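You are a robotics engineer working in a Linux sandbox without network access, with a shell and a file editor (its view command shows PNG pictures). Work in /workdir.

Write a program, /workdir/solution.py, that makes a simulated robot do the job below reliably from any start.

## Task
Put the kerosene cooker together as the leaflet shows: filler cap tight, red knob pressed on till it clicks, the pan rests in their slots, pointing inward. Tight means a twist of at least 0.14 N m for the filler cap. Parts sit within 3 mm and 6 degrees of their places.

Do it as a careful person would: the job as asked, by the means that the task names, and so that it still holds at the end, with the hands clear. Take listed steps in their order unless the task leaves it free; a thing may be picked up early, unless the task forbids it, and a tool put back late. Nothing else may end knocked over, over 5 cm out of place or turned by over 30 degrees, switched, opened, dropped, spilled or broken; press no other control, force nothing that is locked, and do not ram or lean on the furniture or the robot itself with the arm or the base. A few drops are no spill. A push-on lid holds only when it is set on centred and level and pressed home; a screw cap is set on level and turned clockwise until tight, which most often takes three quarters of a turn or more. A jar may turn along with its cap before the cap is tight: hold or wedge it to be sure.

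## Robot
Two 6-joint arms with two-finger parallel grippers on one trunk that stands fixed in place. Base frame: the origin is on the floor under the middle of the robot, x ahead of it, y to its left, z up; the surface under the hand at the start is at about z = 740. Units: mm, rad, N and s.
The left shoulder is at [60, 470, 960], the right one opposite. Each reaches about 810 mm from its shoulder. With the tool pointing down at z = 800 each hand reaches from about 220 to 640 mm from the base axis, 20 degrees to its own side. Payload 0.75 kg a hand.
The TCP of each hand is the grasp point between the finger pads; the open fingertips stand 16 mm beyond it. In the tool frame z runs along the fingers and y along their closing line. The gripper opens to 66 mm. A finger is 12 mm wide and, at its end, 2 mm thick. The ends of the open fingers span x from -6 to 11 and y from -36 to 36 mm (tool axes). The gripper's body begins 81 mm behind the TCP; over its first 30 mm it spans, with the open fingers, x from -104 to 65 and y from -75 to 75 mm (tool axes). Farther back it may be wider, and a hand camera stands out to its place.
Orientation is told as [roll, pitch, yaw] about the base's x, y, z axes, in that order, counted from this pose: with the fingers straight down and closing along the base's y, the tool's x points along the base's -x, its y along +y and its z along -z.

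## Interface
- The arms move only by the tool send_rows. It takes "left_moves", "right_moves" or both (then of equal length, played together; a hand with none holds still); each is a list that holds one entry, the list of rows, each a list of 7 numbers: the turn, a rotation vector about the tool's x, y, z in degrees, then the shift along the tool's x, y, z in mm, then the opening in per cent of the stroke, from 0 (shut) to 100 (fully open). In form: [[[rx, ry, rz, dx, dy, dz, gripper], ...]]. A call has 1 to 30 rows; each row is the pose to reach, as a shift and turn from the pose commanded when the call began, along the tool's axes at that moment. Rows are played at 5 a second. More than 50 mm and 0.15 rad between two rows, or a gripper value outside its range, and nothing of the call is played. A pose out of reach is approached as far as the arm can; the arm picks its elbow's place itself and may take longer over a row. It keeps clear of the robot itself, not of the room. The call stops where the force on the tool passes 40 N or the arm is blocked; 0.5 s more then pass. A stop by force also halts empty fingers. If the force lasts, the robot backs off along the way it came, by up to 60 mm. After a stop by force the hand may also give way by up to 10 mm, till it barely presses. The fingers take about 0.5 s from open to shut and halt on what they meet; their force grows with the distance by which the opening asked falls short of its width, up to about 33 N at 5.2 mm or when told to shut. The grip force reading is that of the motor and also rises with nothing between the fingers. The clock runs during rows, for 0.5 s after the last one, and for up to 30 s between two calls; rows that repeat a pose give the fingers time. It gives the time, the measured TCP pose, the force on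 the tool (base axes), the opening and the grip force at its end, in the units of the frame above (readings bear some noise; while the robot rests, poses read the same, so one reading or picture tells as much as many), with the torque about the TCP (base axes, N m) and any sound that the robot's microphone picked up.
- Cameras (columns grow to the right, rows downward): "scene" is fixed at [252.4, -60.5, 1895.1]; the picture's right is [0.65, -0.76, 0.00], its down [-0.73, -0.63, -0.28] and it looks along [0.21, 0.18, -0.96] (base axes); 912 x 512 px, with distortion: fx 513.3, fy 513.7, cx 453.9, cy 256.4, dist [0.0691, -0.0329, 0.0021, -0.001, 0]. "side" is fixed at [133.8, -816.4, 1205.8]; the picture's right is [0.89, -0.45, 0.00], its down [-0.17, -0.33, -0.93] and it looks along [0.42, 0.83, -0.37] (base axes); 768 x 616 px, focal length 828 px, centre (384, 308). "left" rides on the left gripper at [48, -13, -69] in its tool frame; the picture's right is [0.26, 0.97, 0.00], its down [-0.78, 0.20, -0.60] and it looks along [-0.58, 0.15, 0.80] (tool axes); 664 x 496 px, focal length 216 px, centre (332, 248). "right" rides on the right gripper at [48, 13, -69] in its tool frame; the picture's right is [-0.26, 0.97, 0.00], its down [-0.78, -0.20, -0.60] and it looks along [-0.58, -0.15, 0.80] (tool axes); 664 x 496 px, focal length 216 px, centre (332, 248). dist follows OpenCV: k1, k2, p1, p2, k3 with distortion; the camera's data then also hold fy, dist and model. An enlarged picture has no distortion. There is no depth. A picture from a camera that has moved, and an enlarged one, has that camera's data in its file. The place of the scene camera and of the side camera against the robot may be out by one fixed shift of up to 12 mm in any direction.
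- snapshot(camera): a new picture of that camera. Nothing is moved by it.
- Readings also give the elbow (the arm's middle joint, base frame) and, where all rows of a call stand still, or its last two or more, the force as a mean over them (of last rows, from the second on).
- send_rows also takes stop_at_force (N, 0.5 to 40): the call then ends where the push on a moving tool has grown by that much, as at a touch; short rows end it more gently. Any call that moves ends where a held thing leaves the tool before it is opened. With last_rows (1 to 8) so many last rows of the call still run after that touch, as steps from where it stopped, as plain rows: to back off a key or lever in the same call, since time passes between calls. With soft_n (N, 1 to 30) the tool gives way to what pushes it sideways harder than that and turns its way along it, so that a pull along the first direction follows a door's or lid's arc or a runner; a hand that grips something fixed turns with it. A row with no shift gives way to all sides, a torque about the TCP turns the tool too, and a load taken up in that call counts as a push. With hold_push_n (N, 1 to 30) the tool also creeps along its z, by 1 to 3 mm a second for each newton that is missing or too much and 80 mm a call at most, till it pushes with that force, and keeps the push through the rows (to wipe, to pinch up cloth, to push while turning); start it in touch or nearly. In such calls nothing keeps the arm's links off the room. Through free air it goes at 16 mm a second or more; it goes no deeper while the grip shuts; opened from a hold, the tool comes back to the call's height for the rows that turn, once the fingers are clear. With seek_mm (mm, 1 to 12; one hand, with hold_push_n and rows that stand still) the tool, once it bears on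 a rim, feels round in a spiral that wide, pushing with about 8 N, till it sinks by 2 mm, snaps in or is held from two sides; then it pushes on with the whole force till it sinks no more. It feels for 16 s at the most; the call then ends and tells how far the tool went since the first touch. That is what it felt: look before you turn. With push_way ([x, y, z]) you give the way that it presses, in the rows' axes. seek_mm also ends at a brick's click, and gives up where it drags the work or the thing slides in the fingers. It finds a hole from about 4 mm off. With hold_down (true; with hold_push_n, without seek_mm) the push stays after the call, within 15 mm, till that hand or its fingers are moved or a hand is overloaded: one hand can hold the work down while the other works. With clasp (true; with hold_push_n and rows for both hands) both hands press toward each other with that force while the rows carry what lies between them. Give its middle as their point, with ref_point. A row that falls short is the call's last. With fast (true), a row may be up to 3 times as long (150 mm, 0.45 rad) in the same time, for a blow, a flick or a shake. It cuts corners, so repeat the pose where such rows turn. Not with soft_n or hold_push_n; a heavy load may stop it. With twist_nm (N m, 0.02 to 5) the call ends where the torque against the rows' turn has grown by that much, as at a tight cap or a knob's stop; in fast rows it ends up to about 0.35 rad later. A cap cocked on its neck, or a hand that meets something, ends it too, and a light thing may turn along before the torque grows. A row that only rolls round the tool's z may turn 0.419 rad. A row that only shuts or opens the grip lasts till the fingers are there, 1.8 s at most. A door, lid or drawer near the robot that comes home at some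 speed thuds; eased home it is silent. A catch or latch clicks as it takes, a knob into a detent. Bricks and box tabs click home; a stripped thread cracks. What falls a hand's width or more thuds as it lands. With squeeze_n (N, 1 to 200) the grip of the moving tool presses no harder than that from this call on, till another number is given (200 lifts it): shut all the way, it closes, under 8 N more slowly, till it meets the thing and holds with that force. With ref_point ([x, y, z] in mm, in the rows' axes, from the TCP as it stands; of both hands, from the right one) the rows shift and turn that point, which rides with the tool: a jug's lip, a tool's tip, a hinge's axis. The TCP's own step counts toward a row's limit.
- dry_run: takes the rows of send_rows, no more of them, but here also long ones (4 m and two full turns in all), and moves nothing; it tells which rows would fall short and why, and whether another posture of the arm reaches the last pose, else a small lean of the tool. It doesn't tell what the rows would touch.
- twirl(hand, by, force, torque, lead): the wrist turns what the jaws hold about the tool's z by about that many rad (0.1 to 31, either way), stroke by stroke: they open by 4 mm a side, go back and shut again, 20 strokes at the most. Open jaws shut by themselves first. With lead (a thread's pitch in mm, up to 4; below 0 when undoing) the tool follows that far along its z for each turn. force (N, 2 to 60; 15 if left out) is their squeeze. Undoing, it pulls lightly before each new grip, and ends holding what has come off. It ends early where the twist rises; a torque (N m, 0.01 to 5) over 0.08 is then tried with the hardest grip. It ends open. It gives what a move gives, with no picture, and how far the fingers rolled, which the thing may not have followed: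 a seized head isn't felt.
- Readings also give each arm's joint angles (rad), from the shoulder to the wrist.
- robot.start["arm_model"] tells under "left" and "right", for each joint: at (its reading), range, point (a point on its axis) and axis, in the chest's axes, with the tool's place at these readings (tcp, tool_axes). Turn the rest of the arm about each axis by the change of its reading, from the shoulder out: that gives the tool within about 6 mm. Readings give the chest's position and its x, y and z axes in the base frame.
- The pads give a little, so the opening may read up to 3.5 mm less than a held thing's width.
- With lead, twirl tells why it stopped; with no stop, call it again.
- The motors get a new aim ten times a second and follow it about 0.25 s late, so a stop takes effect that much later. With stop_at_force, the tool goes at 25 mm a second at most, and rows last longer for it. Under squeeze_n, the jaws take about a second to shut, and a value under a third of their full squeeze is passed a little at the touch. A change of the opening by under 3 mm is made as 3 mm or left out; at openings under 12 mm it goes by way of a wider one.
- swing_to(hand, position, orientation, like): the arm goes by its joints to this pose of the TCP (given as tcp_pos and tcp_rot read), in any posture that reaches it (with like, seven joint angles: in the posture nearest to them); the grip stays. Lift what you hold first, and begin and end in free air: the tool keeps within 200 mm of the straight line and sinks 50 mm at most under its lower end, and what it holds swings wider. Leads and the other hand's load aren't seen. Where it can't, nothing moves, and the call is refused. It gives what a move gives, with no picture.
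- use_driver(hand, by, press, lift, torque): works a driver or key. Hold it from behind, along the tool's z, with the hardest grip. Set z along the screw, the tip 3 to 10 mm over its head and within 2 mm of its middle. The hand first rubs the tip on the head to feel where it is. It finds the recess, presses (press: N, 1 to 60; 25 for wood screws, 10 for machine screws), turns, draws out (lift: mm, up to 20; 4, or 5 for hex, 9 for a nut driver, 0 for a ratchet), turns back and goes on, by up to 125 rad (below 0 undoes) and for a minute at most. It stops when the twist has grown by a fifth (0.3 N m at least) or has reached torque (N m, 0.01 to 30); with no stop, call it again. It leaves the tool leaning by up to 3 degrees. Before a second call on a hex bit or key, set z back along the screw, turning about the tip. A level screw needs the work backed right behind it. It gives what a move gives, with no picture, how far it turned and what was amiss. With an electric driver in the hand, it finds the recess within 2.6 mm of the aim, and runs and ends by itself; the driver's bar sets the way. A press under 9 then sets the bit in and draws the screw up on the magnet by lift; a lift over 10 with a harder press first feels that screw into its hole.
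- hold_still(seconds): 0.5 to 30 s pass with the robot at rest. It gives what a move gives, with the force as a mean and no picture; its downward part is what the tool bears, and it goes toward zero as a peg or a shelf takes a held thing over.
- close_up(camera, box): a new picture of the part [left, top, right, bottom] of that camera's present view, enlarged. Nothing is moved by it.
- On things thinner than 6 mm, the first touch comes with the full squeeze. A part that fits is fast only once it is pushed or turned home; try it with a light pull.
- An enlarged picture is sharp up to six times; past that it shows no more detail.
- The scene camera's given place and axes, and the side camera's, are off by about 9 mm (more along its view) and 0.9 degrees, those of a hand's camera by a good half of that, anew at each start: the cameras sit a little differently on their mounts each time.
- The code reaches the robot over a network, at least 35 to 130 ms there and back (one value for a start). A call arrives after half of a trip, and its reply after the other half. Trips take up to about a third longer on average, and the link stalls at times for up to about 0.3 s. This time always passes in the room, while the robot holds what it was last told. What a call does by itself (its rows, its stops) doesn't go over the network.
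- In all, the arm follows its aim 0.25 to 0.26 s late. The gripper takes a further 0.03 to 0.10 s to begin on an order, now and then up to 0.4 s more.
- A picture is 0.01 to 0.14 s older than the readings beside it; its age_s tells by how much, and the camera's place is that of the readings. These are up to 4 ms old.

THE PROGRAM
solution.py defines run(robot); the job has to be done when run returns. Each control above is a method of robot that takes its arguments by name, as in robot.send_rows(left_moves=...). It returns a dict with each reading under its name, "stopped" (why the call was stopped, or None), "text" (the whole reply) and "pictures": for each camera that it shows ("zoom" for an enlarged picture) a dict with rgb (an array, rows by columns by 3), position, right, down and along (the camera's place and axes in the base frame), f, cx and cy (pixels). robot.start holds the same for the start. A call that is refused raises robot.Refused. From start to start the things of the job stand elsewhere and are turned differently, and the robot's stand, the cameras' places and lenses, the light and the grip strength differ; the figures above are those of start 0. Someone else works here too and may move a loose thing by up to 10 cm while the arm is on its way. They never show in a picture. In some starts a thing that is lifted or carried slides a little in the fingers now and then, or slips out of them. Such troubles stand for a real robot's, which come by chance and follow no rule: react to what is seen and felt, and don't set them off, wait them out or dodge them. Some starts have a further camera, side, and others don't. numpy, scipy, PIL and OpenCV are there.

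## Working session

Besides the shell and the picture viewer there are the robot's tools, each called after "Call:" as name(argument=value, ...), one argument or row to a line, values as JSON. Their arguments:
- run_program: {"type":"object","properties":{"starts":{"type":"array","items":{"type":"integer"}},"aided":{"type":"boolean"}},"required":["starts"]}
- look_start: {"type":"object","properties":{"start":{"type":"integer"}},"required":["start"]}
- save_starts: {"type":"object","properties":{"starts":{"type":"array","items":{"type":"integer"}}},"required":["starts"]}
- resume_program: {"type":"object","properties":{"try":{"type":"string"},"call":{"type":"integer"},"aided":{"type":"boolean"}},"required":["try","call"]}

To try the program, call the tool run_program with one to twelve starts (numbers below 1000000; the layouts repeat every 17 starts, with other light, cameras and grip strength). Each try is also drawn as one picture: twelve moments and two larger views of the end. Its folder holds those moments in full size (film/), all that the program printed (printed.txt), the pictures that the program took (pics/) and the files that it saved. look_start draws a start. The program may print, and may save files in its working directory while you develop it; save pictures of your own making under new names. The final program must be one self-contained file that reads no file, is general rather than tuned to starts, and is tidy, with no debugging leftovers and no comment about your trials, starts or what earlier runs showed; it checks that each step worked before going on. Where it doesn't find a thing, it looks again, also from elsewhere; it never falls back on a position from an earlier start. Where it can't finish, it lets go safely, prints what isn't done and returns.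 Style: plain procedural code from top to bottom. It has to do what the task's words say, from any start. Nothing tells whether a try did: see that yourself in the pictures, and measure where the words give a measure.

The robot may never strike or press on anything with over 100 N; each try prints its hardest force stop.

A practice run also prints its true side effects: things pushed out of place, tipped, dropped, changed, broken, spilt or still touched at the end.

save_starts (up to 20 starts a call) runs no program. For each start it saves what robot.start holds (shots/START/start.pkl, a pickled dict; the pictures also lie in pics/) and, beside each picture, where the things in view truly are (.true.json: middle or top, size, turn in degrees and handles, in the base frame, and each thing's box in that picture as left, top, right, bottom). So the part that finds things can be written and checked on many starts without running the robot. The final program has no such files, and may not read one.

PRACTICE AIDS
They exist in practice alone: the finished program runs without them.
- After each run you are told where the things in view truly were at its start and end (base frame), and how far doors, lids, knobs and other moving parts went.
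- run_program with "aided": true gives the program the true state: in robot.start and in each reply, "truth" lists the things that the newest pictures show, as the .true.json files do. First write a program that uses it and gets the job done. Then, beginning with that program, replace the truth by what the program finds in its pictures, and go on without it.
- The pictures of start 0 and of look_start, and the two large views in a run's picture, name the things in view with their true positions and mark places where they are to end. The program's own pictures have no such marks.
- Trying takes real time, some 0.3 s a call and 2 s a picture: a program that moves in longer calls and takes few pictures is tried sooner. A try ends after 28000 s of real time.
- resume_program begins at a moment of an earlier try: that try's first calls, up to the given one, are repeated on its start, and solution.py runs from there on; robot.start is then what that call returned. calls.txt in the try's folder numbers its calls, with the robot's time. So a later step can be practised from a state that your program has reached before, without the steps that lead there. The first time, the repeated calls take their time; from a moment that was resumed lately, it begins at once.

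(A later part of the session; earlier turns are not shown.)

View /workdir/tmp/m.png

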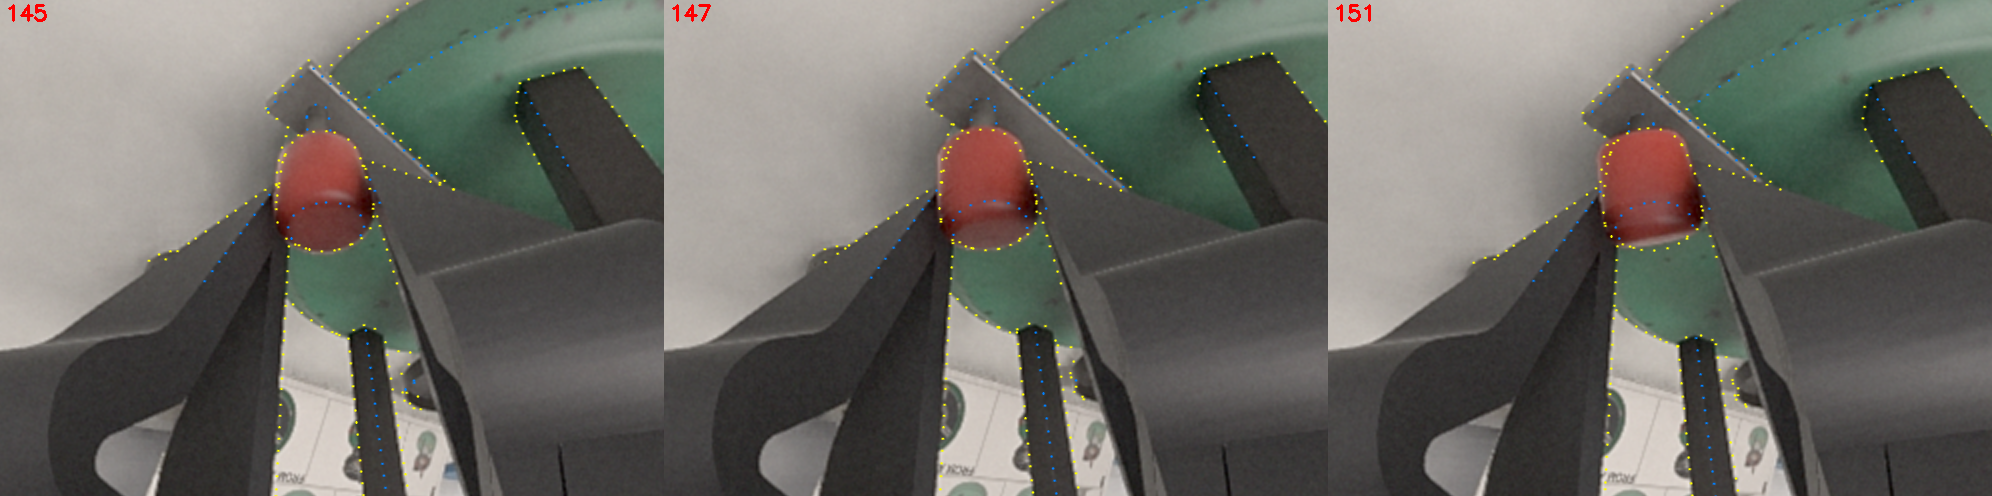

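```bash
cd /workdir && ls && wc -l src/*.py dev/*.py
```

```text
__pycache__
dev
pics
runs
shots
solution.py
src
start0
tmp
   87 src/a_head.py
  112 src/b_shapes.py
  238 src/c_vision.py
  168 src/d_arm.py
  188 src/e_map.py
   91 src/f_look.py
  163 src/g_plan.py
   66 src/h_work.py
   17 src/i_mount.py
   47 dev/base0.py
   29 dev/bundle.py
   48 dev/kin0.py
   50 dev/lab.py
   31 dev/logger.py
   38 dev/shapes0.py
   15 dev/show.py
  131 dev/vis0.py
    9 dev/x1.py
   20 dev/x2.py
   20 dev/x3.py
   21 dev/x4.py
    6 dev/x5.py
   24 dev/x6.py
 1619 total
```

```bash
cd /workdir && cat src/a_head.py src/b_shapes.py src/d_arm.py
```

```text
"""Assemble the kerosene cooker: filler cap, knob, sleeves, spreader, drum, top ring and pan rests.

Every thing is known by its shape. Fitting those shapes to the scene camera's picture gives a map of the
table; fitting them to a hand camera's picture tells where that hand truly is and how it holds a part.
Lengths are in mm, angles in rad unless a name says degrees, poses are 4 x 4 matrices.
"""
import cv2
import numpy as np
from numpy.linalg import inv, norm
from scipy.ndimage import gaussian_filter1d
from scipy.spatial import ConvexHull
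from scipy.spatial.transform import Rotation

TABLE = 740.0
UP = np.array([0.0, 0.0, 1.0])
HANDS = ("left", "right")
RANDOM = np.random.default_rng(0)


# ---------------------------------------------------------------- poses

def rotation(vector):
    return Rotation.from_rotvec(vector).as_matrix()


def frame(turn=np.eye(3), place=(0, 0, 0)):
    pose = np.eye(4)
    pose[:3, :3], pose[:3, 3] = turn, place
    return pose


def shift(x=0.0, y=0.0, z=0.0):
    return frame(place=(x, y, z))


def spin(angle, axis=UP):
    return frame(rotation(angle * np.asarray(axis, float)))


def pose_of(step):
    """The pose, or stack of poses, for steps of six numbers: rotation vector, then shift."""
    step = np.asarray(step, float)
    pose = np.zeros(step.shape[:-1] + (4, 4))
    pose[..., :3, :3], pose[..., :3, 3], pose[..., 3, 3] = rotation(step[..., :3]), step[..., 3:], 1
    return pose


def step_of(pose):
    return np.r_[Rotation.from_matrix(pose[:3, :3]).as_rotvec(), pose[:3, 3]]


def moved(pose, points):
    return np.asarray(points, float) @ pose[:3, :3].T + pose[:3, 3]


def carry_of(pose):
    """The matrix that tells a step along this pose's axes as a step along the axes that the pose is told in."""
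    carry = np.kron(np.eye(2), pose[:3, :3])
    carry[3:, :3] = np.cross(pose[:3, 3], pose[:3, :3].T).T
    return carry


def unit(vectors):
    return vectors / (norm(vectors, axis=-1, keepdims=True) + 1e-12)


def heading(pose):
    return np.arctan2(pose[1, 0], pose[0, 0])


def lean(pose):
    return np.arccos(np.clip(pose[2, 2], -1, 1))


def wrapped(angle, period=2 * np.pi):
    return (angle + period / 2) % period - period / 2


def on_table(x, y, yaw=0.0):
    return shift(x, y, TABLE) @ spin(yaw)


def spread(degrees, mm):
    """A covariance for steps, from the standard deviations of turn and shift (one or three each)."""
    return np.diag(np.r_[np.radians(degrees) * np.ones(3), np.asarray(mm) * np.ones(3)] ** 2 + 1e-10)


# ---------------------------------------------------------------- shapes

WHITE, GREEN, BRASS, RED = (1, 1, 1), (0.32, 0.53, 0.43), (0.66, 0.51, 0.25), (0.85, 0.3, 0.28)
GREY, DULL, BLACK, SHADOW = (0.52, 0.51, 0.5), (0.35, 0.35, 0.35), (0.25, 0.25, 0.25), (0.15, 0.15, 0.15)
UNKNOWN = (np.nan, np.nan, np.nan)


def tint_of(colours):
    """Log colours, in which hue counts twice as much as brightness."""
    logs = np.log(colours + 0.1)
    return 2 * logs - logs.mean(-1, keepdims=True)


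def shaded(colour, facing_up):
    return tint_of(np.multiply.outer(0.86 + 0.14 * np.asarray(facing_up), colour))


def lathe(profile, colours, at=(0, 0), smooth=()):
    """A round solid from (radius, height) points, anticlockwise; the rims listed in smooth show only as outlines."""
    profile, bands, tints, points, tangents = np.array(profile, float), [], [], [], []
    for i, ((r0, z0), (r1, z1)) in enumerate(zip(profile, profile[1:])):
        bands.append([*at, r0, z0, r1, z1 + 0.01 * (z0 == z1)])
        colour = colours[i] if isinstance(colours, list) else colours
        tints.append(shaded(colour, (r0 - r1) / np.hypot(r1 - r0, z1 - z0)))
        if r0 > 0:
            a = np.arange(0, 2 * np.pi, 1 / r0)
            points.append(np.c_[at[0] + r0 * np.cos(a), at[1] + r0 * np.sin(a), z0 + 0 * a])
            tangents.append(np.c_[-np.sin(a), np.cos(a), 0 * a, 0 * a + (i not in smooth)])
    return {"bands": bands, "band tints": tints, "points": points, "tangents": tangents}


def block(corners, colour, edged=True):
    """A convex solid round the corners; one that is not edged only hides what lies behind it."""
    hull = ConvexHull(corners)
    points, tangents = [], []
    for i, others in enumerate(hull.neighbors):
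        for j in others:
            if edged and i < j and hull.equations[i, :3] @ hull.equations[j, :3] < 0.9:
                a, b = hull.points[np.intersect1d(hull.simplices[i], hull.simplices[j])]
                part = np.arange(0.8, norm(b - a) - 0.5)[:, None]
                points.append(a + part * unit(b - a))
                tangents.append(0 * part + np.r_[unit(b - a), 1])
    planes = np.unique(hull.equations.round(5), axis=0)
    return {"blocks": [(planes, shaded(colour, planes[:, 2]))], "points": points, "tangents": tangents, "corners": [hull.points]}


def slab(outline, y0, y1, colour, degrees=0, edged=True):
    corners = [(x, y, z) for x, z in outline for y in (y0, y1)]
    return block(moved(spin(np.radians(degrees)), corners), colour, edged)


def oblong(x0, x1, z0, z1):
    return [(x0, z0), (x1, z0), (x1, z1), (x0, z1)]


def shape_of(*solids):
    shape = {key: [item for solid in solids for item in solid.get(key, [])]
             for key in ("bands", "band tints", "blocks", "points", "tangents", "corners")}
    shape["bands"], shape["band tints"] = np.reshape(shape["bands"], (-1, 6)), np.array(shape["band tints"])
    shape["points"], shape["tangents"] = np.vstack(shape["points"]), np.vstack(shape["tangents"])
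    shape["corners"] = np.vstack(shape["corners"] + [shape["points"][::4]])
    shape["middle"] = (shape["corners"].min(0) + shape["corners"].max(0)) / 2
    shape["size"] = norm(shape["corners"] - shape["middle"], axis=1).max() + 2
    return shape


def tube(outer, inner, height, outside, inside):
    """An open tube; what shows through it lies in its shadow."""
    profile = [(inner, 0), (outer, 0), (outer, height), (inner + 0.6, height), (inner, height - 2), (inner, 0.5), (0, 0.5)]
    return shape_of(lathe(profile, [inside, outside, GREY, inside, inside, SHADOW], smooth=(0, 4)))


def finger(side):
    """A finger as the hand camera sees it, in the tool's frame when shut: the blade, and the knuckle behind it."""
    blade = [(7.5, 0.17, 16), (7.5, 1.7, 16), (-2.37, 0.17, 16), (-2.37, 1.7, 16),
             (18, 3.93, -34), (18, 22.2, -34), (-23.1, 5.13, -50), (-23.1, 28.7, -50)]
    knuckle = [(17, -31), (27, -37), (31, -44), (30, -54), (24, -82), (-20, -82), (-24, -49)]
    return shape_of(block(np.multiply(blade, (1, side, 1)), BLACK), slab(knuckle, 3 * side, 28 * side, BLACK, edged=False))


POSTS, SLOTS = (90, 210, 330), (30, 150, 270)
NECK, PIN = (0, -87.5), (135.2, 0)
SHAPES = {
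    "tank": shape_of(
        lathe([(0, 0), (115, 0), (115, 37), (117, 40.7), (110.6, 45.5), (103.4, 48), (0, 48)], GREEN, smooth=(2, 4, 5)),
        lathe([(0, 74), (52, 74), (52, 86), (50.7, 86), (49, 82), (49, 79), (0, 79)], [DULL, DULL, GREY, DULL, DULL, (0.42, 0.41, 0.41)],
              smooth=(4,)),
        lathe([(25.3, 79), (25.3, 83), (23.8, 86), (22.1, 86), (22.1, 79)], [DULL, GREY, GREY, DULL], smooth=(1,)),
        lathe([(16.4, 79), (16.4, 86), (13, 90), (0, 90)], [SHADOW, GREY, GREY]),
        lathe([(12.9, 48), (12.9, 79.6), (10.3, 82), (9, 82), (0, 82)], [DULL, GREY, DULL, BLACK], NECK),
        lathe([(3, 61), (3, 72), (1.9, 74), (0, 74)], GREY, PIN, smooth=(1,)),
        slab(oblong(20, 146, 57, 61), -8.8, 8.8, GREY),
        *[slab(oblong(88.4, 101.8, 48, 164), -8.8, 8.8, BLACK, a) for a in POSTS],
        *[slab([(95, 164), (101.8, 164), (101.8, 177), (99.5, 177), (95, 171)], -8.8, 8.8, BLACK, a) for a in POSTS]),
    "cap": shape_of(lathe([(0, 0), (17, 0), (17, 16.5), (15.7, 18), (0, 18)], BRASS, smooth=(2,))),
    "knob": shape_of(lathe([(0, 0), (9.1, 0), (9.8, 3), (11, 15.4), (10.6, 20), (8.3, 22), (0, 22)], RED, smooth=(2, 3, 4))),
    "narrow sleeve": tube(20, 17.5, 75, GREY, BLACK),
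    "spreader": shape_of(lathe([(0, 0), (15, 0), (16.1, 3), (16.1, 7), (21, 7), (21, 9), (6, 11), (6, 21), (7, 21), (7, 23),
                                (6, 24), (0, 24)], BRASS, smooth=(2, 9))),
    "wide sleeve": tube(29, 26.6, 70, GREY, DULL),
    "drum": tube(48, 45.3, 80, UNKNOWN, GREY),
    "ring": shape_of(
        lathe([(46, 0), (94, 0), (94, 18), (91, 18), (91, 4), (49, 4), (49, 11), (46, 11), (46, 0)],
              [BLACK, BLACK, BLACK, SHADOW, BLACK, SHADOW, BLACK, BLACK]),
        *[slab(oblong(48.2, 91, 4, 12.8), 7.2 * side, 9 * side, BLACK, a) for a in SLOTS for side in (-1, 1)]),
    "rest": shape_of(
        slab([(-9, 1.4), (-7.6, 0), (29.6, 0), (31, 1.4), (31, 31), (27, 35), (-9, 35)], -5, 5, GREY),
        slab([(-9, 18.3), (-31, 29), (-31, 35), (-9, 35)], -5, 5, GREY)),
}
FINGERS = {side: finger(side) for side in (-1, 1)}


# ---------------------------------------------------------------- arms
# Joints: waist, shoulder, elbow, forearm roll, wrist pitch, wrist roll; all zero is the arm stretched along x.

AXES = np.eye(3)[[2, 1, 1, 0, 1, 0]]
FLANGE = spin(np.pi / 2, (0, 1, 0))
LOWEST, HIGHEST = np.array([-2.4, -2.6, 0.47, -1.4, 0.35, -2.85]), np.array([2.4, -0.22, 2.55, 1.4, 2.1, 2.85])
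SLACK = np.array([0.005, 0.009, 0.004, 0.002, 0.003, 0.002])
FIXED_ERRORS = np.r_[0.015, 0.03, 0.04, 0.03, 0.04, 0.04, 0.02, 0.04, 0.04, [0.01] * 3, [1.5] * 3, 0.004, 0.004, 0.015, 15, 15, 3]
LOCAL_ERRORS = np.r_[[0.006] * 3, [1.5] * 3]


class Trouble(Exception):
    """A step did not go as planned."""


def new_arm(start, hand):
    model = start["arm_model"][hand]
    shoulder, elbow, wrist = np.array(model["point"])[[1, 3, 5]]
    arm = {"hand": hand, "shoulder": shoulder + start["chest position"],
           "links": norm([elbow - shoulder, wrist - elbow, model["tcp"] - wrist], axis=1),
           "opening": 66.0, "sag": np.zeros(6), "holds": None,
           "errors": np.zeros(27), "doubt": np.diag(np.r_[FIXED_ERRORS, LOCAL_ERRORS] ** 2), "looked from": np.zeros(6)}
    take_reading(arm, start)
    arm["aim"] = arm["read"]
    arm["mount"], arm["mount doubt"] = inv(picture_of(start["pictures"][hand])["pose"]) @ arm["read"], spread(0.5, 5)
    return arm


def take_reading(arm, reply):
    hand = arm["hand"]
    turn = Rotation.from_euler("xyz", reply[hand + "_tcp_rot"]).as_matrix() @ np.diag([-1, 1, -1])
    arm["read"], arm["width"] = frame(turn, reply[hand + "_tcp_pos"]), reply[hand + "_grip_width"]
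    arm["joints"], arm["reply"] = joints_for(arm, arm["read"]), reply


def chain(arm, joints):
    """The frames of the six joints, and last the tool's pose."""
    frames, pose = [], shift(*arm["shoulder"])
    for turn, length in zip(rotation(AXES * np.reshape(joints, (6, 1))), (0, 0, *arm["links"][:2], 0, 0)):
        pose = pose @ frame(turn, (length, 0, 0))
        frames.append(pose)
    return np.array(frames + [pose @ shift(arm["links"][2]) @ FLANGE])


def joints_for(arm, poses):
    """The joints for a pose or a stack of poses; out of reach the elbow comes out straight."""
    upper, fore, hand = arm["links"]
    x, y, z = np.moveaxis(poses[..., :3, 3] - hand * poses[..., :3, 2] - arm["shoulder"], -1, 0)
    span = np.sqrt(x * x + y * y + z * z)
    elbow = np.arccos(np.clip((span ** 2 - upper ** 2 - fore ** 2) / (2 * upper * fore), -1, 1))
    waist = np.arctan2(y, x)
    shoulder = -np.arcsin(z / span) - np.arctan2(fore * np.sin(elbow), upper + fore * np.cos(elbow))
    forearm = Rotation.from_euler("ZY", np.stack([waist, shoulder + elbow], -1).reshape(-1, 2)).as_matrix()
    rest = forearm.reshape(poses[..., :3, :3].shape).swapaxes(-1, -2) @ poses[..., :3, :3] @ FLANGE[:3, :3].T
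    return np.stack([waist, shoulder, elbow, np.arctan2(rest[..., 1, 0], -rest[..., 2, 0]),
                     np.arccos(np.clip(rest[..., 0, 0], -1, 1)), np.arctan2(rest[..., 0, 1], rest[..., 0, 2])], -1)


def true_joints(arm, poses):
    return joints_for(arm, shift(*-arm["errors"][18:21]) @ poses)


def reachable(arm, poses, spare=0.0):
    joints = true_joints(arm, poses)
    return ((joints > LOWEST + spare) & (joints < HIGHEST - spare)).all(-1)


def error_basis(arm, joints):
    """How the arm's unknown errors move the tool, as a step along the tool's axes.

    They are the joints' zeros, their give under gravity, the tool's mount, the map's place, and a local remainder.
    """
    frames = chain(arm, joints)
    tool = frames[6]
    axes = np.einsum("ijk,ik->ij", frames[:6, :3, :3], AXES)
    by_joint = np.c_[axes, np.cross(axes, tool[:3, 3] - frames[:6, :3, 3])].T
    levers = np.cross(axes, moved(tool, (0, 0, -130)) - frames[:6, :3, 3])[:, 2] / 400
    by_map = np.eye(6)
    by_map[3:, :3] = np.cross(np.eye(3), tool[:3, 3] - (450, 0, TABLE)).T
    to_tool = np.kron(np.eye(2), tool[:3, :3].T)
    return np.c_[to_tool @ np.c_[by_joint, (by_joint * levers)[:, [1, 2, 4]]], np.eye(6), to_tool @ by_map, to_tool]


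def kept_errors(arm, joints):
    """The share of each error that carries over from the last look to these joints."""
    apart = norm((joints - arm["looked from"]) * (1, 1, 1, 1, 1, 0.5))
    return np.r_[np.ones(21), np.full(6, np.exp(-apart))]


def error_at(arm, joints):
    return pose_of(error_basis(arm, joints) @ (arm["errors"] * kept_errors(arm, joints)))


def tool_pose(arm):
    """Where the tool truly is."""
    return arm["read"] @ error_at(arm, arm["joints"])


def reading_for(arm, pose):
    """The joints as they read when the tool truly is at this pose."""
    joints = true_joints(arm, pose)
    for _ in range(3):
        joints = joints_for(arm, pose @ inv(error_at(arm, np.clip(joints, LOWEST - 0.1, HIGHEST + 0.1))))
    return joints


def send(job, arm, aims, **options):
    """Play these aims, with the arm's opening; gives why the robot stopped, or None."""
    hand = arm["hand"]
    for first in range(0, len(aims), 30):
        steps = [step_of(inv(arm["aim"]) @ aim) for aim in aims[first:first + 30]]
        rows = [[*np.degrees(step[:3]), *step[3:], arm["opening"] / 0.66] for step in steps]
        reply = job["robot"].send_rows(**{hand + "_moves": [np.clip(rows, -1e4, [1e4] * 6 + [100]).tolist()]}, **options)
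        take_reading(arm, reply)
        stopped = reply["stopped"] or next((key for key in reply if "out of reach" in key), None)
        arm["aim"] = arm["read"] if stopped else aims[first + len(steps) - 1]
        if stopped:
            return stopped
    return None


def between(first, last, mm, angle=0.1):
    """Poses on the straight way from the first to the last, at most so far apart; the first is left out."""
    step = step_of(inv(first) @ last)
    count = int(max(norm(step[3:]) / mm, norm(step[:3]) / angle)) + 1
    return list(first @ pose_of(np.outer(np.arange(1, count + 1) / count, step)))


def drive(job, arm, course, **options):
    """Take the arm through these joint readings, leading each joint by its sag and by its friction's slack."""
    aims, before = [arm["aim"]], arm["joints"]
    for joints in course:
        reach = norm(chain(arm, joints)[4, :2, 3] - arm["shoulder"][:2])
        lead = arm["sag"] + np.clip((joints - before) / 0.002, -1, 1) * SLACK
        lead += np.array([0, -0.012, -0.012, 0, 0, 0]) * max(reach - 350, 0) / 220
        aims += between(aims[-1], chain(arm, np.maximum(joints + lead, [-4, -4, 0.32, -4, -4, -4]))[6], 45, 0.14)
        before = joints
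    stopped = send(job, arm, aims[1:], **options)
    if stopped:
        raise Trouble(f"the {arm['hand']} arm stopped: {stopped}")


def glide(job, arm, goal, mm=20, **options):
    """Move the tool straight to a true pose."""
    drive(job, arm, [reading_for(arm, pose) for pose in between(tool_pose(arm), goal, mm)], **options)


def miss_of(arm, goal, point):
    """How far a point that rides with the tool is from where the goal puts it (base axes), and the angle that is left."""
    pose = tool_pose(arm)
    return moved(goal, point) - moved(pose, point), norm(step_of(inv(pose) @ goal)[:3])


def settle(job, arm, goal, mm=1.5, point=(0, 0, 0), tries=8):
    """Move to a true pose in free air, and correct till the point is that near sideways."""
    for attempt in range(tries):
        miss, angle = miss_of(arm, goal, point)
        if norm(miss * (1, 1, 0.5)) < mm * (1 + attempt / tries) and angle < 0.012 * (1 + mm):
            break
        glide(job, arm, goal)
        arm["sag"] = np.clip(arm["sag"] + 0.5 * (reading_for(arm, goal) - arm["joints"]), -0.05, 0.05)


def set_opening(job, arm, mm, **options):
    arm["opening"] = float(np.clip(mm, 0, 66))
    return send(job, arm, [arm["aim"]], **options)
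```

```bash
cd /workdir && cat src/c_vision.py src/f_look.py
```

```text
# ---------------------------------------------------------------- fitting shapes to pictures
# A body is a pair of shape and pose; in this section poses are told in the camera's frame.

def picture_of(data):
    axes = np.array([data["right"], data["down"], data["along"]], float).T
    return {"light": tint_of(data["rgb"].astype(np.float32) / 180), "blurred": {}, "f": data["f"],
            "centre": np.array([data["cx"], data["cy"]], float),
            "pose": frame(Rotation.from_matrix(axes).as_matrix(), data["position"])}


def pixels(picture, points):
    return picture["centre"] + picture["f"] * points[..., :2] / np.maximum(points[..., 2:], 1)


def in_view(picture, spots, margin=3):
    size = picture["light"].shape[1::-1]
    return ((spots > margin) & (spots < np.subtract(size, margin))).all(-1)


def sample(picture, spots, halvings=0):
    """The picture's log colours at a table of spots, from a copy that is halved in size so many times."""
    if halvings not in picture["blurred"]:
        image = picture["light"]
        for _ in range(halvings):
            image = cv2.pyrDown(image)
        picture["blurred"][halvings] = image
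    if not spots.size:
        return np.zeros(spots.shape[:2] + (3,), np.float32)
    spots = ((spots - 0.5) / 2 ** halvings).astype(np.float32)
    return cv2.remap(picture["blurred"][halvings], spots, None, cv2.INTER_LINEAR, borderMode=cv2.BORDER_REPLICATE)


def band_hits(bands, eye, rays):
    x, y, (r0, z0, r1, z1) = eye[0] - bands[:, 0], eye[1] - bands[:, 1], bands[:, 2:].T
    dx, dy, dz = rays.T[:, :, None]
    slope = (r1 - r0) / (z1 - z0)
    radius = r0 + slope * (eye[2] - z0)
    a, b = dx ** 2 + dy ** 2 - (slope * dz) ** 2, x * dx + y * dy - radius * slope * dz
    root = np.sqrt(b * b - a * (x * x + y * y - radius ** 2))
    far = np.stack([-b - root, -b + root]) / a
    part = (eye[2] + far * dz - z0) / (z1 - z0)
    return np.where((far > 0) & (part >= 0) & (part <= 1), far, np.inf).min(0)


@np.errstate(all="ignore")
def cast(bodies, rays):
    """How far each ray from the camera gets, and the log colour that it meets."""
    reach, tints = np.full(len(rays), np.inf), np.tile(shaded(WHITE, 1), (len(rays), 1))
    for shape, pose in bodies:
        middle = moved(pose, shape["middle"])
        near = np.flatnonzero(middle @ middle - np.maximum(rays @ middle, 0) ** 2 < shape["size"] ** 2)
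        if not len(near):
            continue
        eye, local, hits = inv(pose)[:3, 3], rays[near] @ pose[:3, :3], []
        if len(shape["bands"]):
            far = band_hits(shape["bands"], eye, local)
            hits.append((far.min(1), shape["band tints"][far.argmin(1)]))
        for planes, faces in shape["blocks"]:
            rate = local @ planes[:, :3].T
            far = -(planes[:, :3] @ eye + planes[:, 3]) / rate
            entry, leave = np.where(rate < 0, far, -np.inf), np.where(rate > 0, far, np.inf).min(1)
            far = entry.max(1)
            hits.append((np.where((far < leave) & (far > 0), far, np.inf), faces[entry.argmax(1)]))
        for far, tint in hits:
            first = far < reach[near]
            reach[near[first]], tints[near[first]] = far[first], tint[first]
    return reach, tints


def outline(shape, eye):
    """Points a millimetre apart on the shape's edges and on the flanks of its round solids.

    With each comes its tangent, and a fourth number that is 0 where the edge is smooth.
    """
    points, tangents = [shape["points"]], [shape["tangents"]]
    for x, y, r0, z0, r1, z1 in shape["bands"]:
        if z1 - z0 > 1:
            slope = (r1 - r0) / (z1 - z0)
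            cosine = (r0 + slope * (eye[2] - z0)) / (np.hypot(eye[0] - x, eye[1] - y) + 1e-6)
            for side in (-1, 1) if abs(cosine) < 1 else ():
                a = np.arctan2(eye[1] - y, eye[0] - x) + side * np.arccos(cosine)
                way = unit(np.array([slope * np.cos(a), slope * np.sin(a), 1]))
                part = np.arange(0.5, np.hypot(r1 - r0, z1 - z0))[:, None]
                points.append((x + r0 * np.cos(a), y + r0 * np.sin(a), z0) + part * way)
                tangents.append(0 * part + np.r_[way, 1])
    return np.vstack(points), np.vstack(tangents)


def edge_marks(picture, bodies, others, count):
    """About count visible spots on the bodies' edges, each with its normal and the colours due on both sides."""
    points, tangents, owners = [], [], []
    for number, (shape, pose) in enumerate(bodies):
        local, ways = outline(shape, inv(pose)[:3, 3])
        points.append(moved(pose, local))
        tangents.append(np.c_[ways[:, :3] @ pose[:3, :3].T, ways[:, 3]])
        owners.append(np.full(len(local), number))
    points, tangents, owners = np.vstack(points), np.vstack(tangents), np.concatenate(owners)
    spots = pixels(picture, points)
    along = pixels(picture, points + tangents[:, :3]) - spots
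    length = np.cumsum(norm(along, axis=1) * (in_view(picture, spots) & (points[:, 2] > 10)))
    pitch = max(length[-1] / count / 2, 2)
    keep = np.flatnonzero(np.diff(length // pitch, prepend=0))
    points, owners, normals = points[keep], owners[keep], unit(along[keep])[:, ::-1] * (-1, 1)
    aside = np.c_[normals, np.zeros(len(keep))] * points[:, 2:] / picture["f"]
    rays = np.vstack([points + 0.08 * unit(aside), points - 0.08 * unit(aside), points + 1.2 * aside, points - 1.2 * aside])
    reach, tints = cast(list(bodies) + list(others), unit(rays))
    reach, tints = reach.reshape(4, -1), tints.reshape(4, -1, 3)
    seen = reach[:2].max(0) > norm(points, axis=1) + np.where(tangents[keep, 3], -0.8, 2)
    return {"points": points[seen], "normals": normals[seen], "aside": aside[seen], "owners": owners[seen],
            "tints": tints[2:, seen], "contrast": np.nan_to_num(tints[2] - tints[3])[seen], "pitch": pitch}


def likeness(contrast, due):
    """How well colour steps found (any table by mark by 3) match the steps due, from below 0 to 1.

    Where the hue is to change, brightness counts little, since metal shines.
    """
    dimming = np.minimum(1.6 * due.std(1, keepdims=True), 0.75)
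    contrast, due = [steps - dimming * steps.mean(-1, keepdims=True) for steps in (contrast, due)]
    size = norm(due, axis=1)
    plain = size < 0.3
    forward = np.einsum("...ij,ij->...i", contrast, unit(due))
    total = np.sqrt(np.einsum("...j,...j->...", contrast, contrast))
    match = np.clip((1.6 * forward - 0.6 * total) / np.maximum(0.5 * size, 0.12), -0.3, 1)
    return np.where(plain, 0.4 * np.minimum(total / 0.2, 1), match)


def rate_poses(picture, marks, changes, halvings):
    """For a stack of changes of pose, how well the marks then lie on the picture's edges."""
    sides = []
    for side in (1, -1):
        points = marks["points"] + side * 1.2 * 2 ** halvings * marks["aside"]
        points = points @ changes[:, :3, :3].transpose(0, 2, 1) + changes[:, None, :3, 3]
        sides.append(sample(picture, pixels(picture, points), halvings))
    return likeness(sides[0] - sides[1], marks["contrast"]).sum(1) / max(len(marks["points"]), 12)


def mark_slopes(picture, marks, pivot):
    """Pixels that each mark moves along its normal for a step about the pivot."""
    points, normals = marks["points"], marks["normals"]
    push = np.c_[normals, -(normals * points[:, :2]).sum(1) / points[:, 2]] * picture["f"] / points[:, 2:]
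    push = push @ pivot[:3, :3]
    return np.c_[np.cross(moved(inv(pivot), points), push), push]


def nearest_edges(picture, marks, window):
    """The offset in pixels from each mark to a fitting edge within the window, and how much to trust it."""
    offsets = np.arange(-window - 3, window + 3.1, 0.5)
    normals = marks["normals"][:, None]
    line = pixels(picture, marks["points"])[:, None] + offsets[:, None] * normals
    light = np.mean([sample(picture, line + k * normals[..., ::-1] * (1, -1)) for k in (-1, 0, 1)], 0)
    slope = gaussian_filter1d(light, 1.4, axis=1, order=1)[:, 5:-5].transpose(1, 0, 2) * 5
    offsets, size = offsets[6:-6], norm(slope, axis=2)
    peak = (size[1:-1] > size[:-2]) & (size[1:-1] >= size[2:])
    worth = likeness(slope[1:-1], marks["contrast"]) * peak
    best, each = (worth * np.exp(-(offsets[:, None] / window) ** 2)).argmax(0), np.arange(len(normals))
    before, at, after = size[best, each], size[best + 1, each], size[best + 2, each]
    fine = np.clip((before - after) / np.minimum(before - 2 * at + after, -1e-6), -1, 1) / 4
    return offsets[best] + fine, np.maximum(worth[best, each], 0)


def placed(bodies, change):
    return [(shape, change @ pose) for shape, pose in bodies]


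def search(picture, bodies, others, pivot, prior):
    """The likeliest step about the pivot, by a swarm of guesses that narrows from coarse to fine."""
    marks = edge_marks(picture, bodies, others, 160)
    if len(marks["points"]) < 12:
        return np.zeros(6)
    slopes = mark_slopes(picture, marks, pivot)
    metric, weight = slopes.T @ slopes / len(slopes), inv(prior)
    doubt = np.sqrt(np.trace(metric @ prior))
    swarm = RANDOM.multivariate_normal(np.zeros(6), 1.5 * prior, int(np.clip(120 * doubt, 200, 4000)), method="eigh")
    coarsest = int(np.clip(np.log2(doubt / 3 + 1), 0, 3))
    for halvings in [coarsest] + [level for level in range(coarsest, -1, -1) for _ in range(2)]:
        marks_near = rate_poses(picture, marks, pivot @ pose_of(swarm) @ inv(pivot), halvings)
        order = np.argsort(0.002 * ((swarm @ weight) * swarm).sum(1) - marks_near)
        best = swarm[order[:40]]
        jitter = inv(4 * weight + metric / 0.5 / 4 ** halvings)
        swarm = np.vstack([best, np.repeat(best, 10, 0) + RANDOM.multivariate_normal(np.zeros(6), jitter, 400, method="eigh")])
    return swarm[0]


def fit(picture, bodies, others, pivot, prior, step=None):
    """Move the bodies as one, by a step about the pivot with the given covariance, onto the picture's edges.

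    Gives the step, the change of pose, the information gained, and for each body the share of its edges that was
    found and their length in pixels.
    """
    step = search(picture, bodies, others, pivot, prior) if step is None else step
    weight = inv(prior)
    gained, share, length = np.zeros((6, 6)), np.zeros(len(bodies)), np.zeros(len(bodies))
    for window in (6, 4, 2.5, 2):
        marks = edge_marks(picture, placed(bodies, pivot @ pose_of(step) @ inv(pivot)), others, 500)
        if len(marks["points"]) < 8:
            break
        offsets, trust = nearest_edges(picture, marks, window)
        slopes, extra = mark_slopes(picture, marks, pivot @ pose_of(step)), np.zeros(6)
        for _ in range(6):
            misses = offsets - slopes @ extra
            weights = trust / (1 + (4 * misses / window) ** 2) ** 2 * min(1, marks["pitch"] / 4)
            gained = slopes.T @ (slopes * weights[:, None])
            extra = np.linalg.solve(gained + weight, slopes.T @ (weights * offsets) - weight @ step)
        step = step_of(pose_of(step) @ pose_of(extra))
        due = likeness(marks["contrast"], marks["contrast"]).clip(0.4)
        length = np.bincount(marks["owners"], due, len(bodies))
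        share = np.bincount(marks["owners"], trust * (abs(misses) < 1), len(bodies)) / (length + 1e-6)
        length = length * marks["pitch"]
    return {"step": step, "change": pivot @ pose_of(step) @ inv(pivot), "gained": gained, "share": share, "length": length,
            "score": share @ length / (length.sum() + 1e-6)}


def colour_marks(picture, bodies, others, count):
    """About count points on the bodies and just round the first, with the colours due there beside the table's white."""
    shape, pose = bodies[0]
    spots = pixels(picture, moved(pose, shape["corners"]))
    low, high = spots.min(0) - 12, spots.max(0) + 12
    pitch = np.sqrt(np.prod(high - low) / count)
    grid = np.stack(np.meshgrid(*[np.arange(a + pitch / 2, b, pitch) for a, b in zip(low, high)]), -1).reshape(-1, 2)
    rays = unit(np.c_[grid - picture["centre"], np.full(len(grid), picture["f"])])
    reach, tints = cast(bodies, rays)
    keep = (cast(others, rays)[0] >= reach) & ~np.isnan(tints[:, 0])
    inside = np.isfinite(reach)
    points = rays * np.where(inside, reach, norm(pose[:3, 3]))[:, None]
    return {"points": points[keep], "tints": tints[keep] - shaded(WHITE, 1), "inside": inside[keep]}


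def rate_colours(picture, marks, changes, halvings):
    """For a stack of changes of pose, how well the picture shows the colours due, from 0 to 1."""
    points = marks["points"] @ changes[:, :3, :3].transpose(0, 2, 1) + changes[:, None, :3, 3]
    off = sample(picture, pixels(picture, points), halvings) - picture["white"] - marks["tints"].astype(np.float32)
    bright, leeway = off.mean(-1), 1 + 1.5 * marks["tints"].std(1)
    match = 1 / (1 + ((bright / 0.35) ** 2 + ((off - bright[..., None]) ** 2).sum(-1) / 0.4 ** 2) / leeway ** 2)
    inside = marks["inside"]
    return match @ inside / max(inside.sum(), 1) * np.sqrt(match @ ~inside / max((~inside).sum(), 1))


# ---------------------------------------------------------------- looking with a hand camera

PADS = (2.3, 0, 11)


def finger_bodies(arm):
    return [(FINGERS[side], arm["mount"] @ shift(0, side * arm["width"] / 2)) for side in (-1, 1)]


def held_bodies(arm):
    return [(SHAPES[arm["holds"]["kind"]], arm["mount"] @ arm["holds"]["grip"])] if arm["holds"] else []


def view_of(arm):
    return arm["mount"] @ inv(tool_pose(arm))


def find_fingers(job, arm, picture):
    """Learn from the empty fingers how the camera sits on the hand."""
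    others = bodies_of(standing(job), view_of(arm))
    result = fit(picture, finger_bodies(arm), others, arm["mount"] @ shift(z=-70), arm["mount doubt"])
    say("fingers", result["share"], result["step"] * (57, 57, 57, 1, 1, 1))  # DEBUG
    if result["share"].min() > 0.6:
        arm["mount"] = result["change"] @ arm["mount"]
        arm["mount doubt"] = inv(inv(arm["mount doubt"]) + 0.2 * result["gained"]) + spread(0.03, 0.15)


def find_grip(job, arm, picture):
    """Learn how the part sits in the fingers."""
    others = finger_bodies(arm) + bodies_of(standing(job), view_of(arm))
    for prior in (spread((1.5, 3, 2), (1.5, 0.7, 1.5)), spread((4, 15, 6), (6, 1, 6))):
        result = fit(picture, held_bodies(arm), others, arm["mount"] @ shift(*PADS), prior)
        say("grip %.2f" % result["score"], result["step"] * (57, 57, 57, 1, 1, 1))  # DEBUG
        if result["score"] > 0.3:
            arm["holds"]["grip"] = inv(arm["mount"]) @ result["change"] @ arm["mount"] @ arm["holds"]["grip"]
            return
    raise Trouble(f"the {arm['holds']['name']} is not seen in the fingers")


def locate(job, arm, picture, things, looseness):
    """Fit things to the picture, and share the mismatch between the arm's errors and the first thing's place."""
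    basis, view = error_basis(arm, arm["joints"]), view_of(arm)
    carry = carry_of(inv(tool_pose(arm)) @ shift(*things[0]["pose"][:3, 3]))
    doubt = arm["doubt"] + np.diag(np.r_[np.zeros(21), 0.3 * LOCAL_ERRORS ** 2])
    prior = basis @ doubt @ basis.T + carry @ looseness @ carry.T
    others = finger_bodies(arm) + held_bodies(arm) + bodies_of(standing(job, but=things), view)
    result = fit(picture, bodies_of(things, view), others, arm["mount"], prior)
    say(things[0]["name"], len(things), "%.2f %d" % (result["score"], result["length"].sum()), result["step"] * (57, 57, 57, 1, 1, 1))  # DEBUG
    if result["score"] < 0.3 or result["length"].sum() < 40:
        return False
    pull, link = np.linalg.solve(prior, result["step"]), doubt @ basis.T
    arm["errors"] = arm["errors"] - link @ pull
    arm["doubt"] = doubt - link @ np.linalg.solve(np.eye(6) + result["gained"] @ prior, result["gained"]) @ link.T
    step, pose = looseness @ carry.T @ pull, things[0]["pose"]
    put(job, things[0], shift(*pose[:3, 3]) @ pose_of(step) @ frame(pose[:3, :3]))
    return True


def look(job, arm, target=None):
    """Take a picture and learn from it where the hand is, how it holds its part and where the target stands."""
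    picture = picture_of(job["robot"].snapshot(camera=arm["hand"])["pictures"][arm["hand"]])
    say("\nlook", job["robot"].n)  # DEBUG
    kept = kept_errors(arm, arm["joints"])
    arm["errors"], arm["looked from"] = arm["errors"] * kept, arm["joints"]
    arm["doubt"] = arm["doubt"] * np.outer(kept, kept) + np.diag((1 - kept ** 2) * np.r_[FIXED_ERRORS, LOCAL_ERRORS] ** 2)
    if arm["holds"]:
        find_grip(job, arm, picture)
    else:
        find_fingers(job, arm, picture)
    group = with_mounted(job, target) if target else []
    if standing(job, but=group):
        locate(job, arm, picture, standing(job, but=group), spread(0, 0))
    remember(job, arm, picture)  # DEBUG
    if target:
        turn = 1.0 * (target["kind"] in NOT_ROUND)
        if not any(locate(job, arm, picture, group, spread((0, 0, turn * mm), (mm, mm, 0))) for mm in (2, 10)):
            raise Trouble(f"the {target['name']} is not where it was")
    remember(job, arm, picture)  # DEBUG
    return picture


def measure(job, arm, picture, thing):
    """Where a part that stands on the tank truly is, or None if it is not seen there."""
    view = view_of(arm)
    body = view @ thing["pose"]
    others = finger_bodies(arm) + held_bodies(arm) + bodies_of(standing(job, but=[thing]), view)
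    result = fit(picture, [(SHAPES[thing["kind"]], body)], others, body, spread((2, 2, 3 * (thing["kind"] in NOT_ROUND)), (1.5, 1.5, 3)))
    say("measure %.2f" % result["score"], result["step"] * (57, 57, 57, 1, 1, 1))  # DEBUG
    return inv(view) @ result["change"] @ body if result["score"] > 0.3 else None
```

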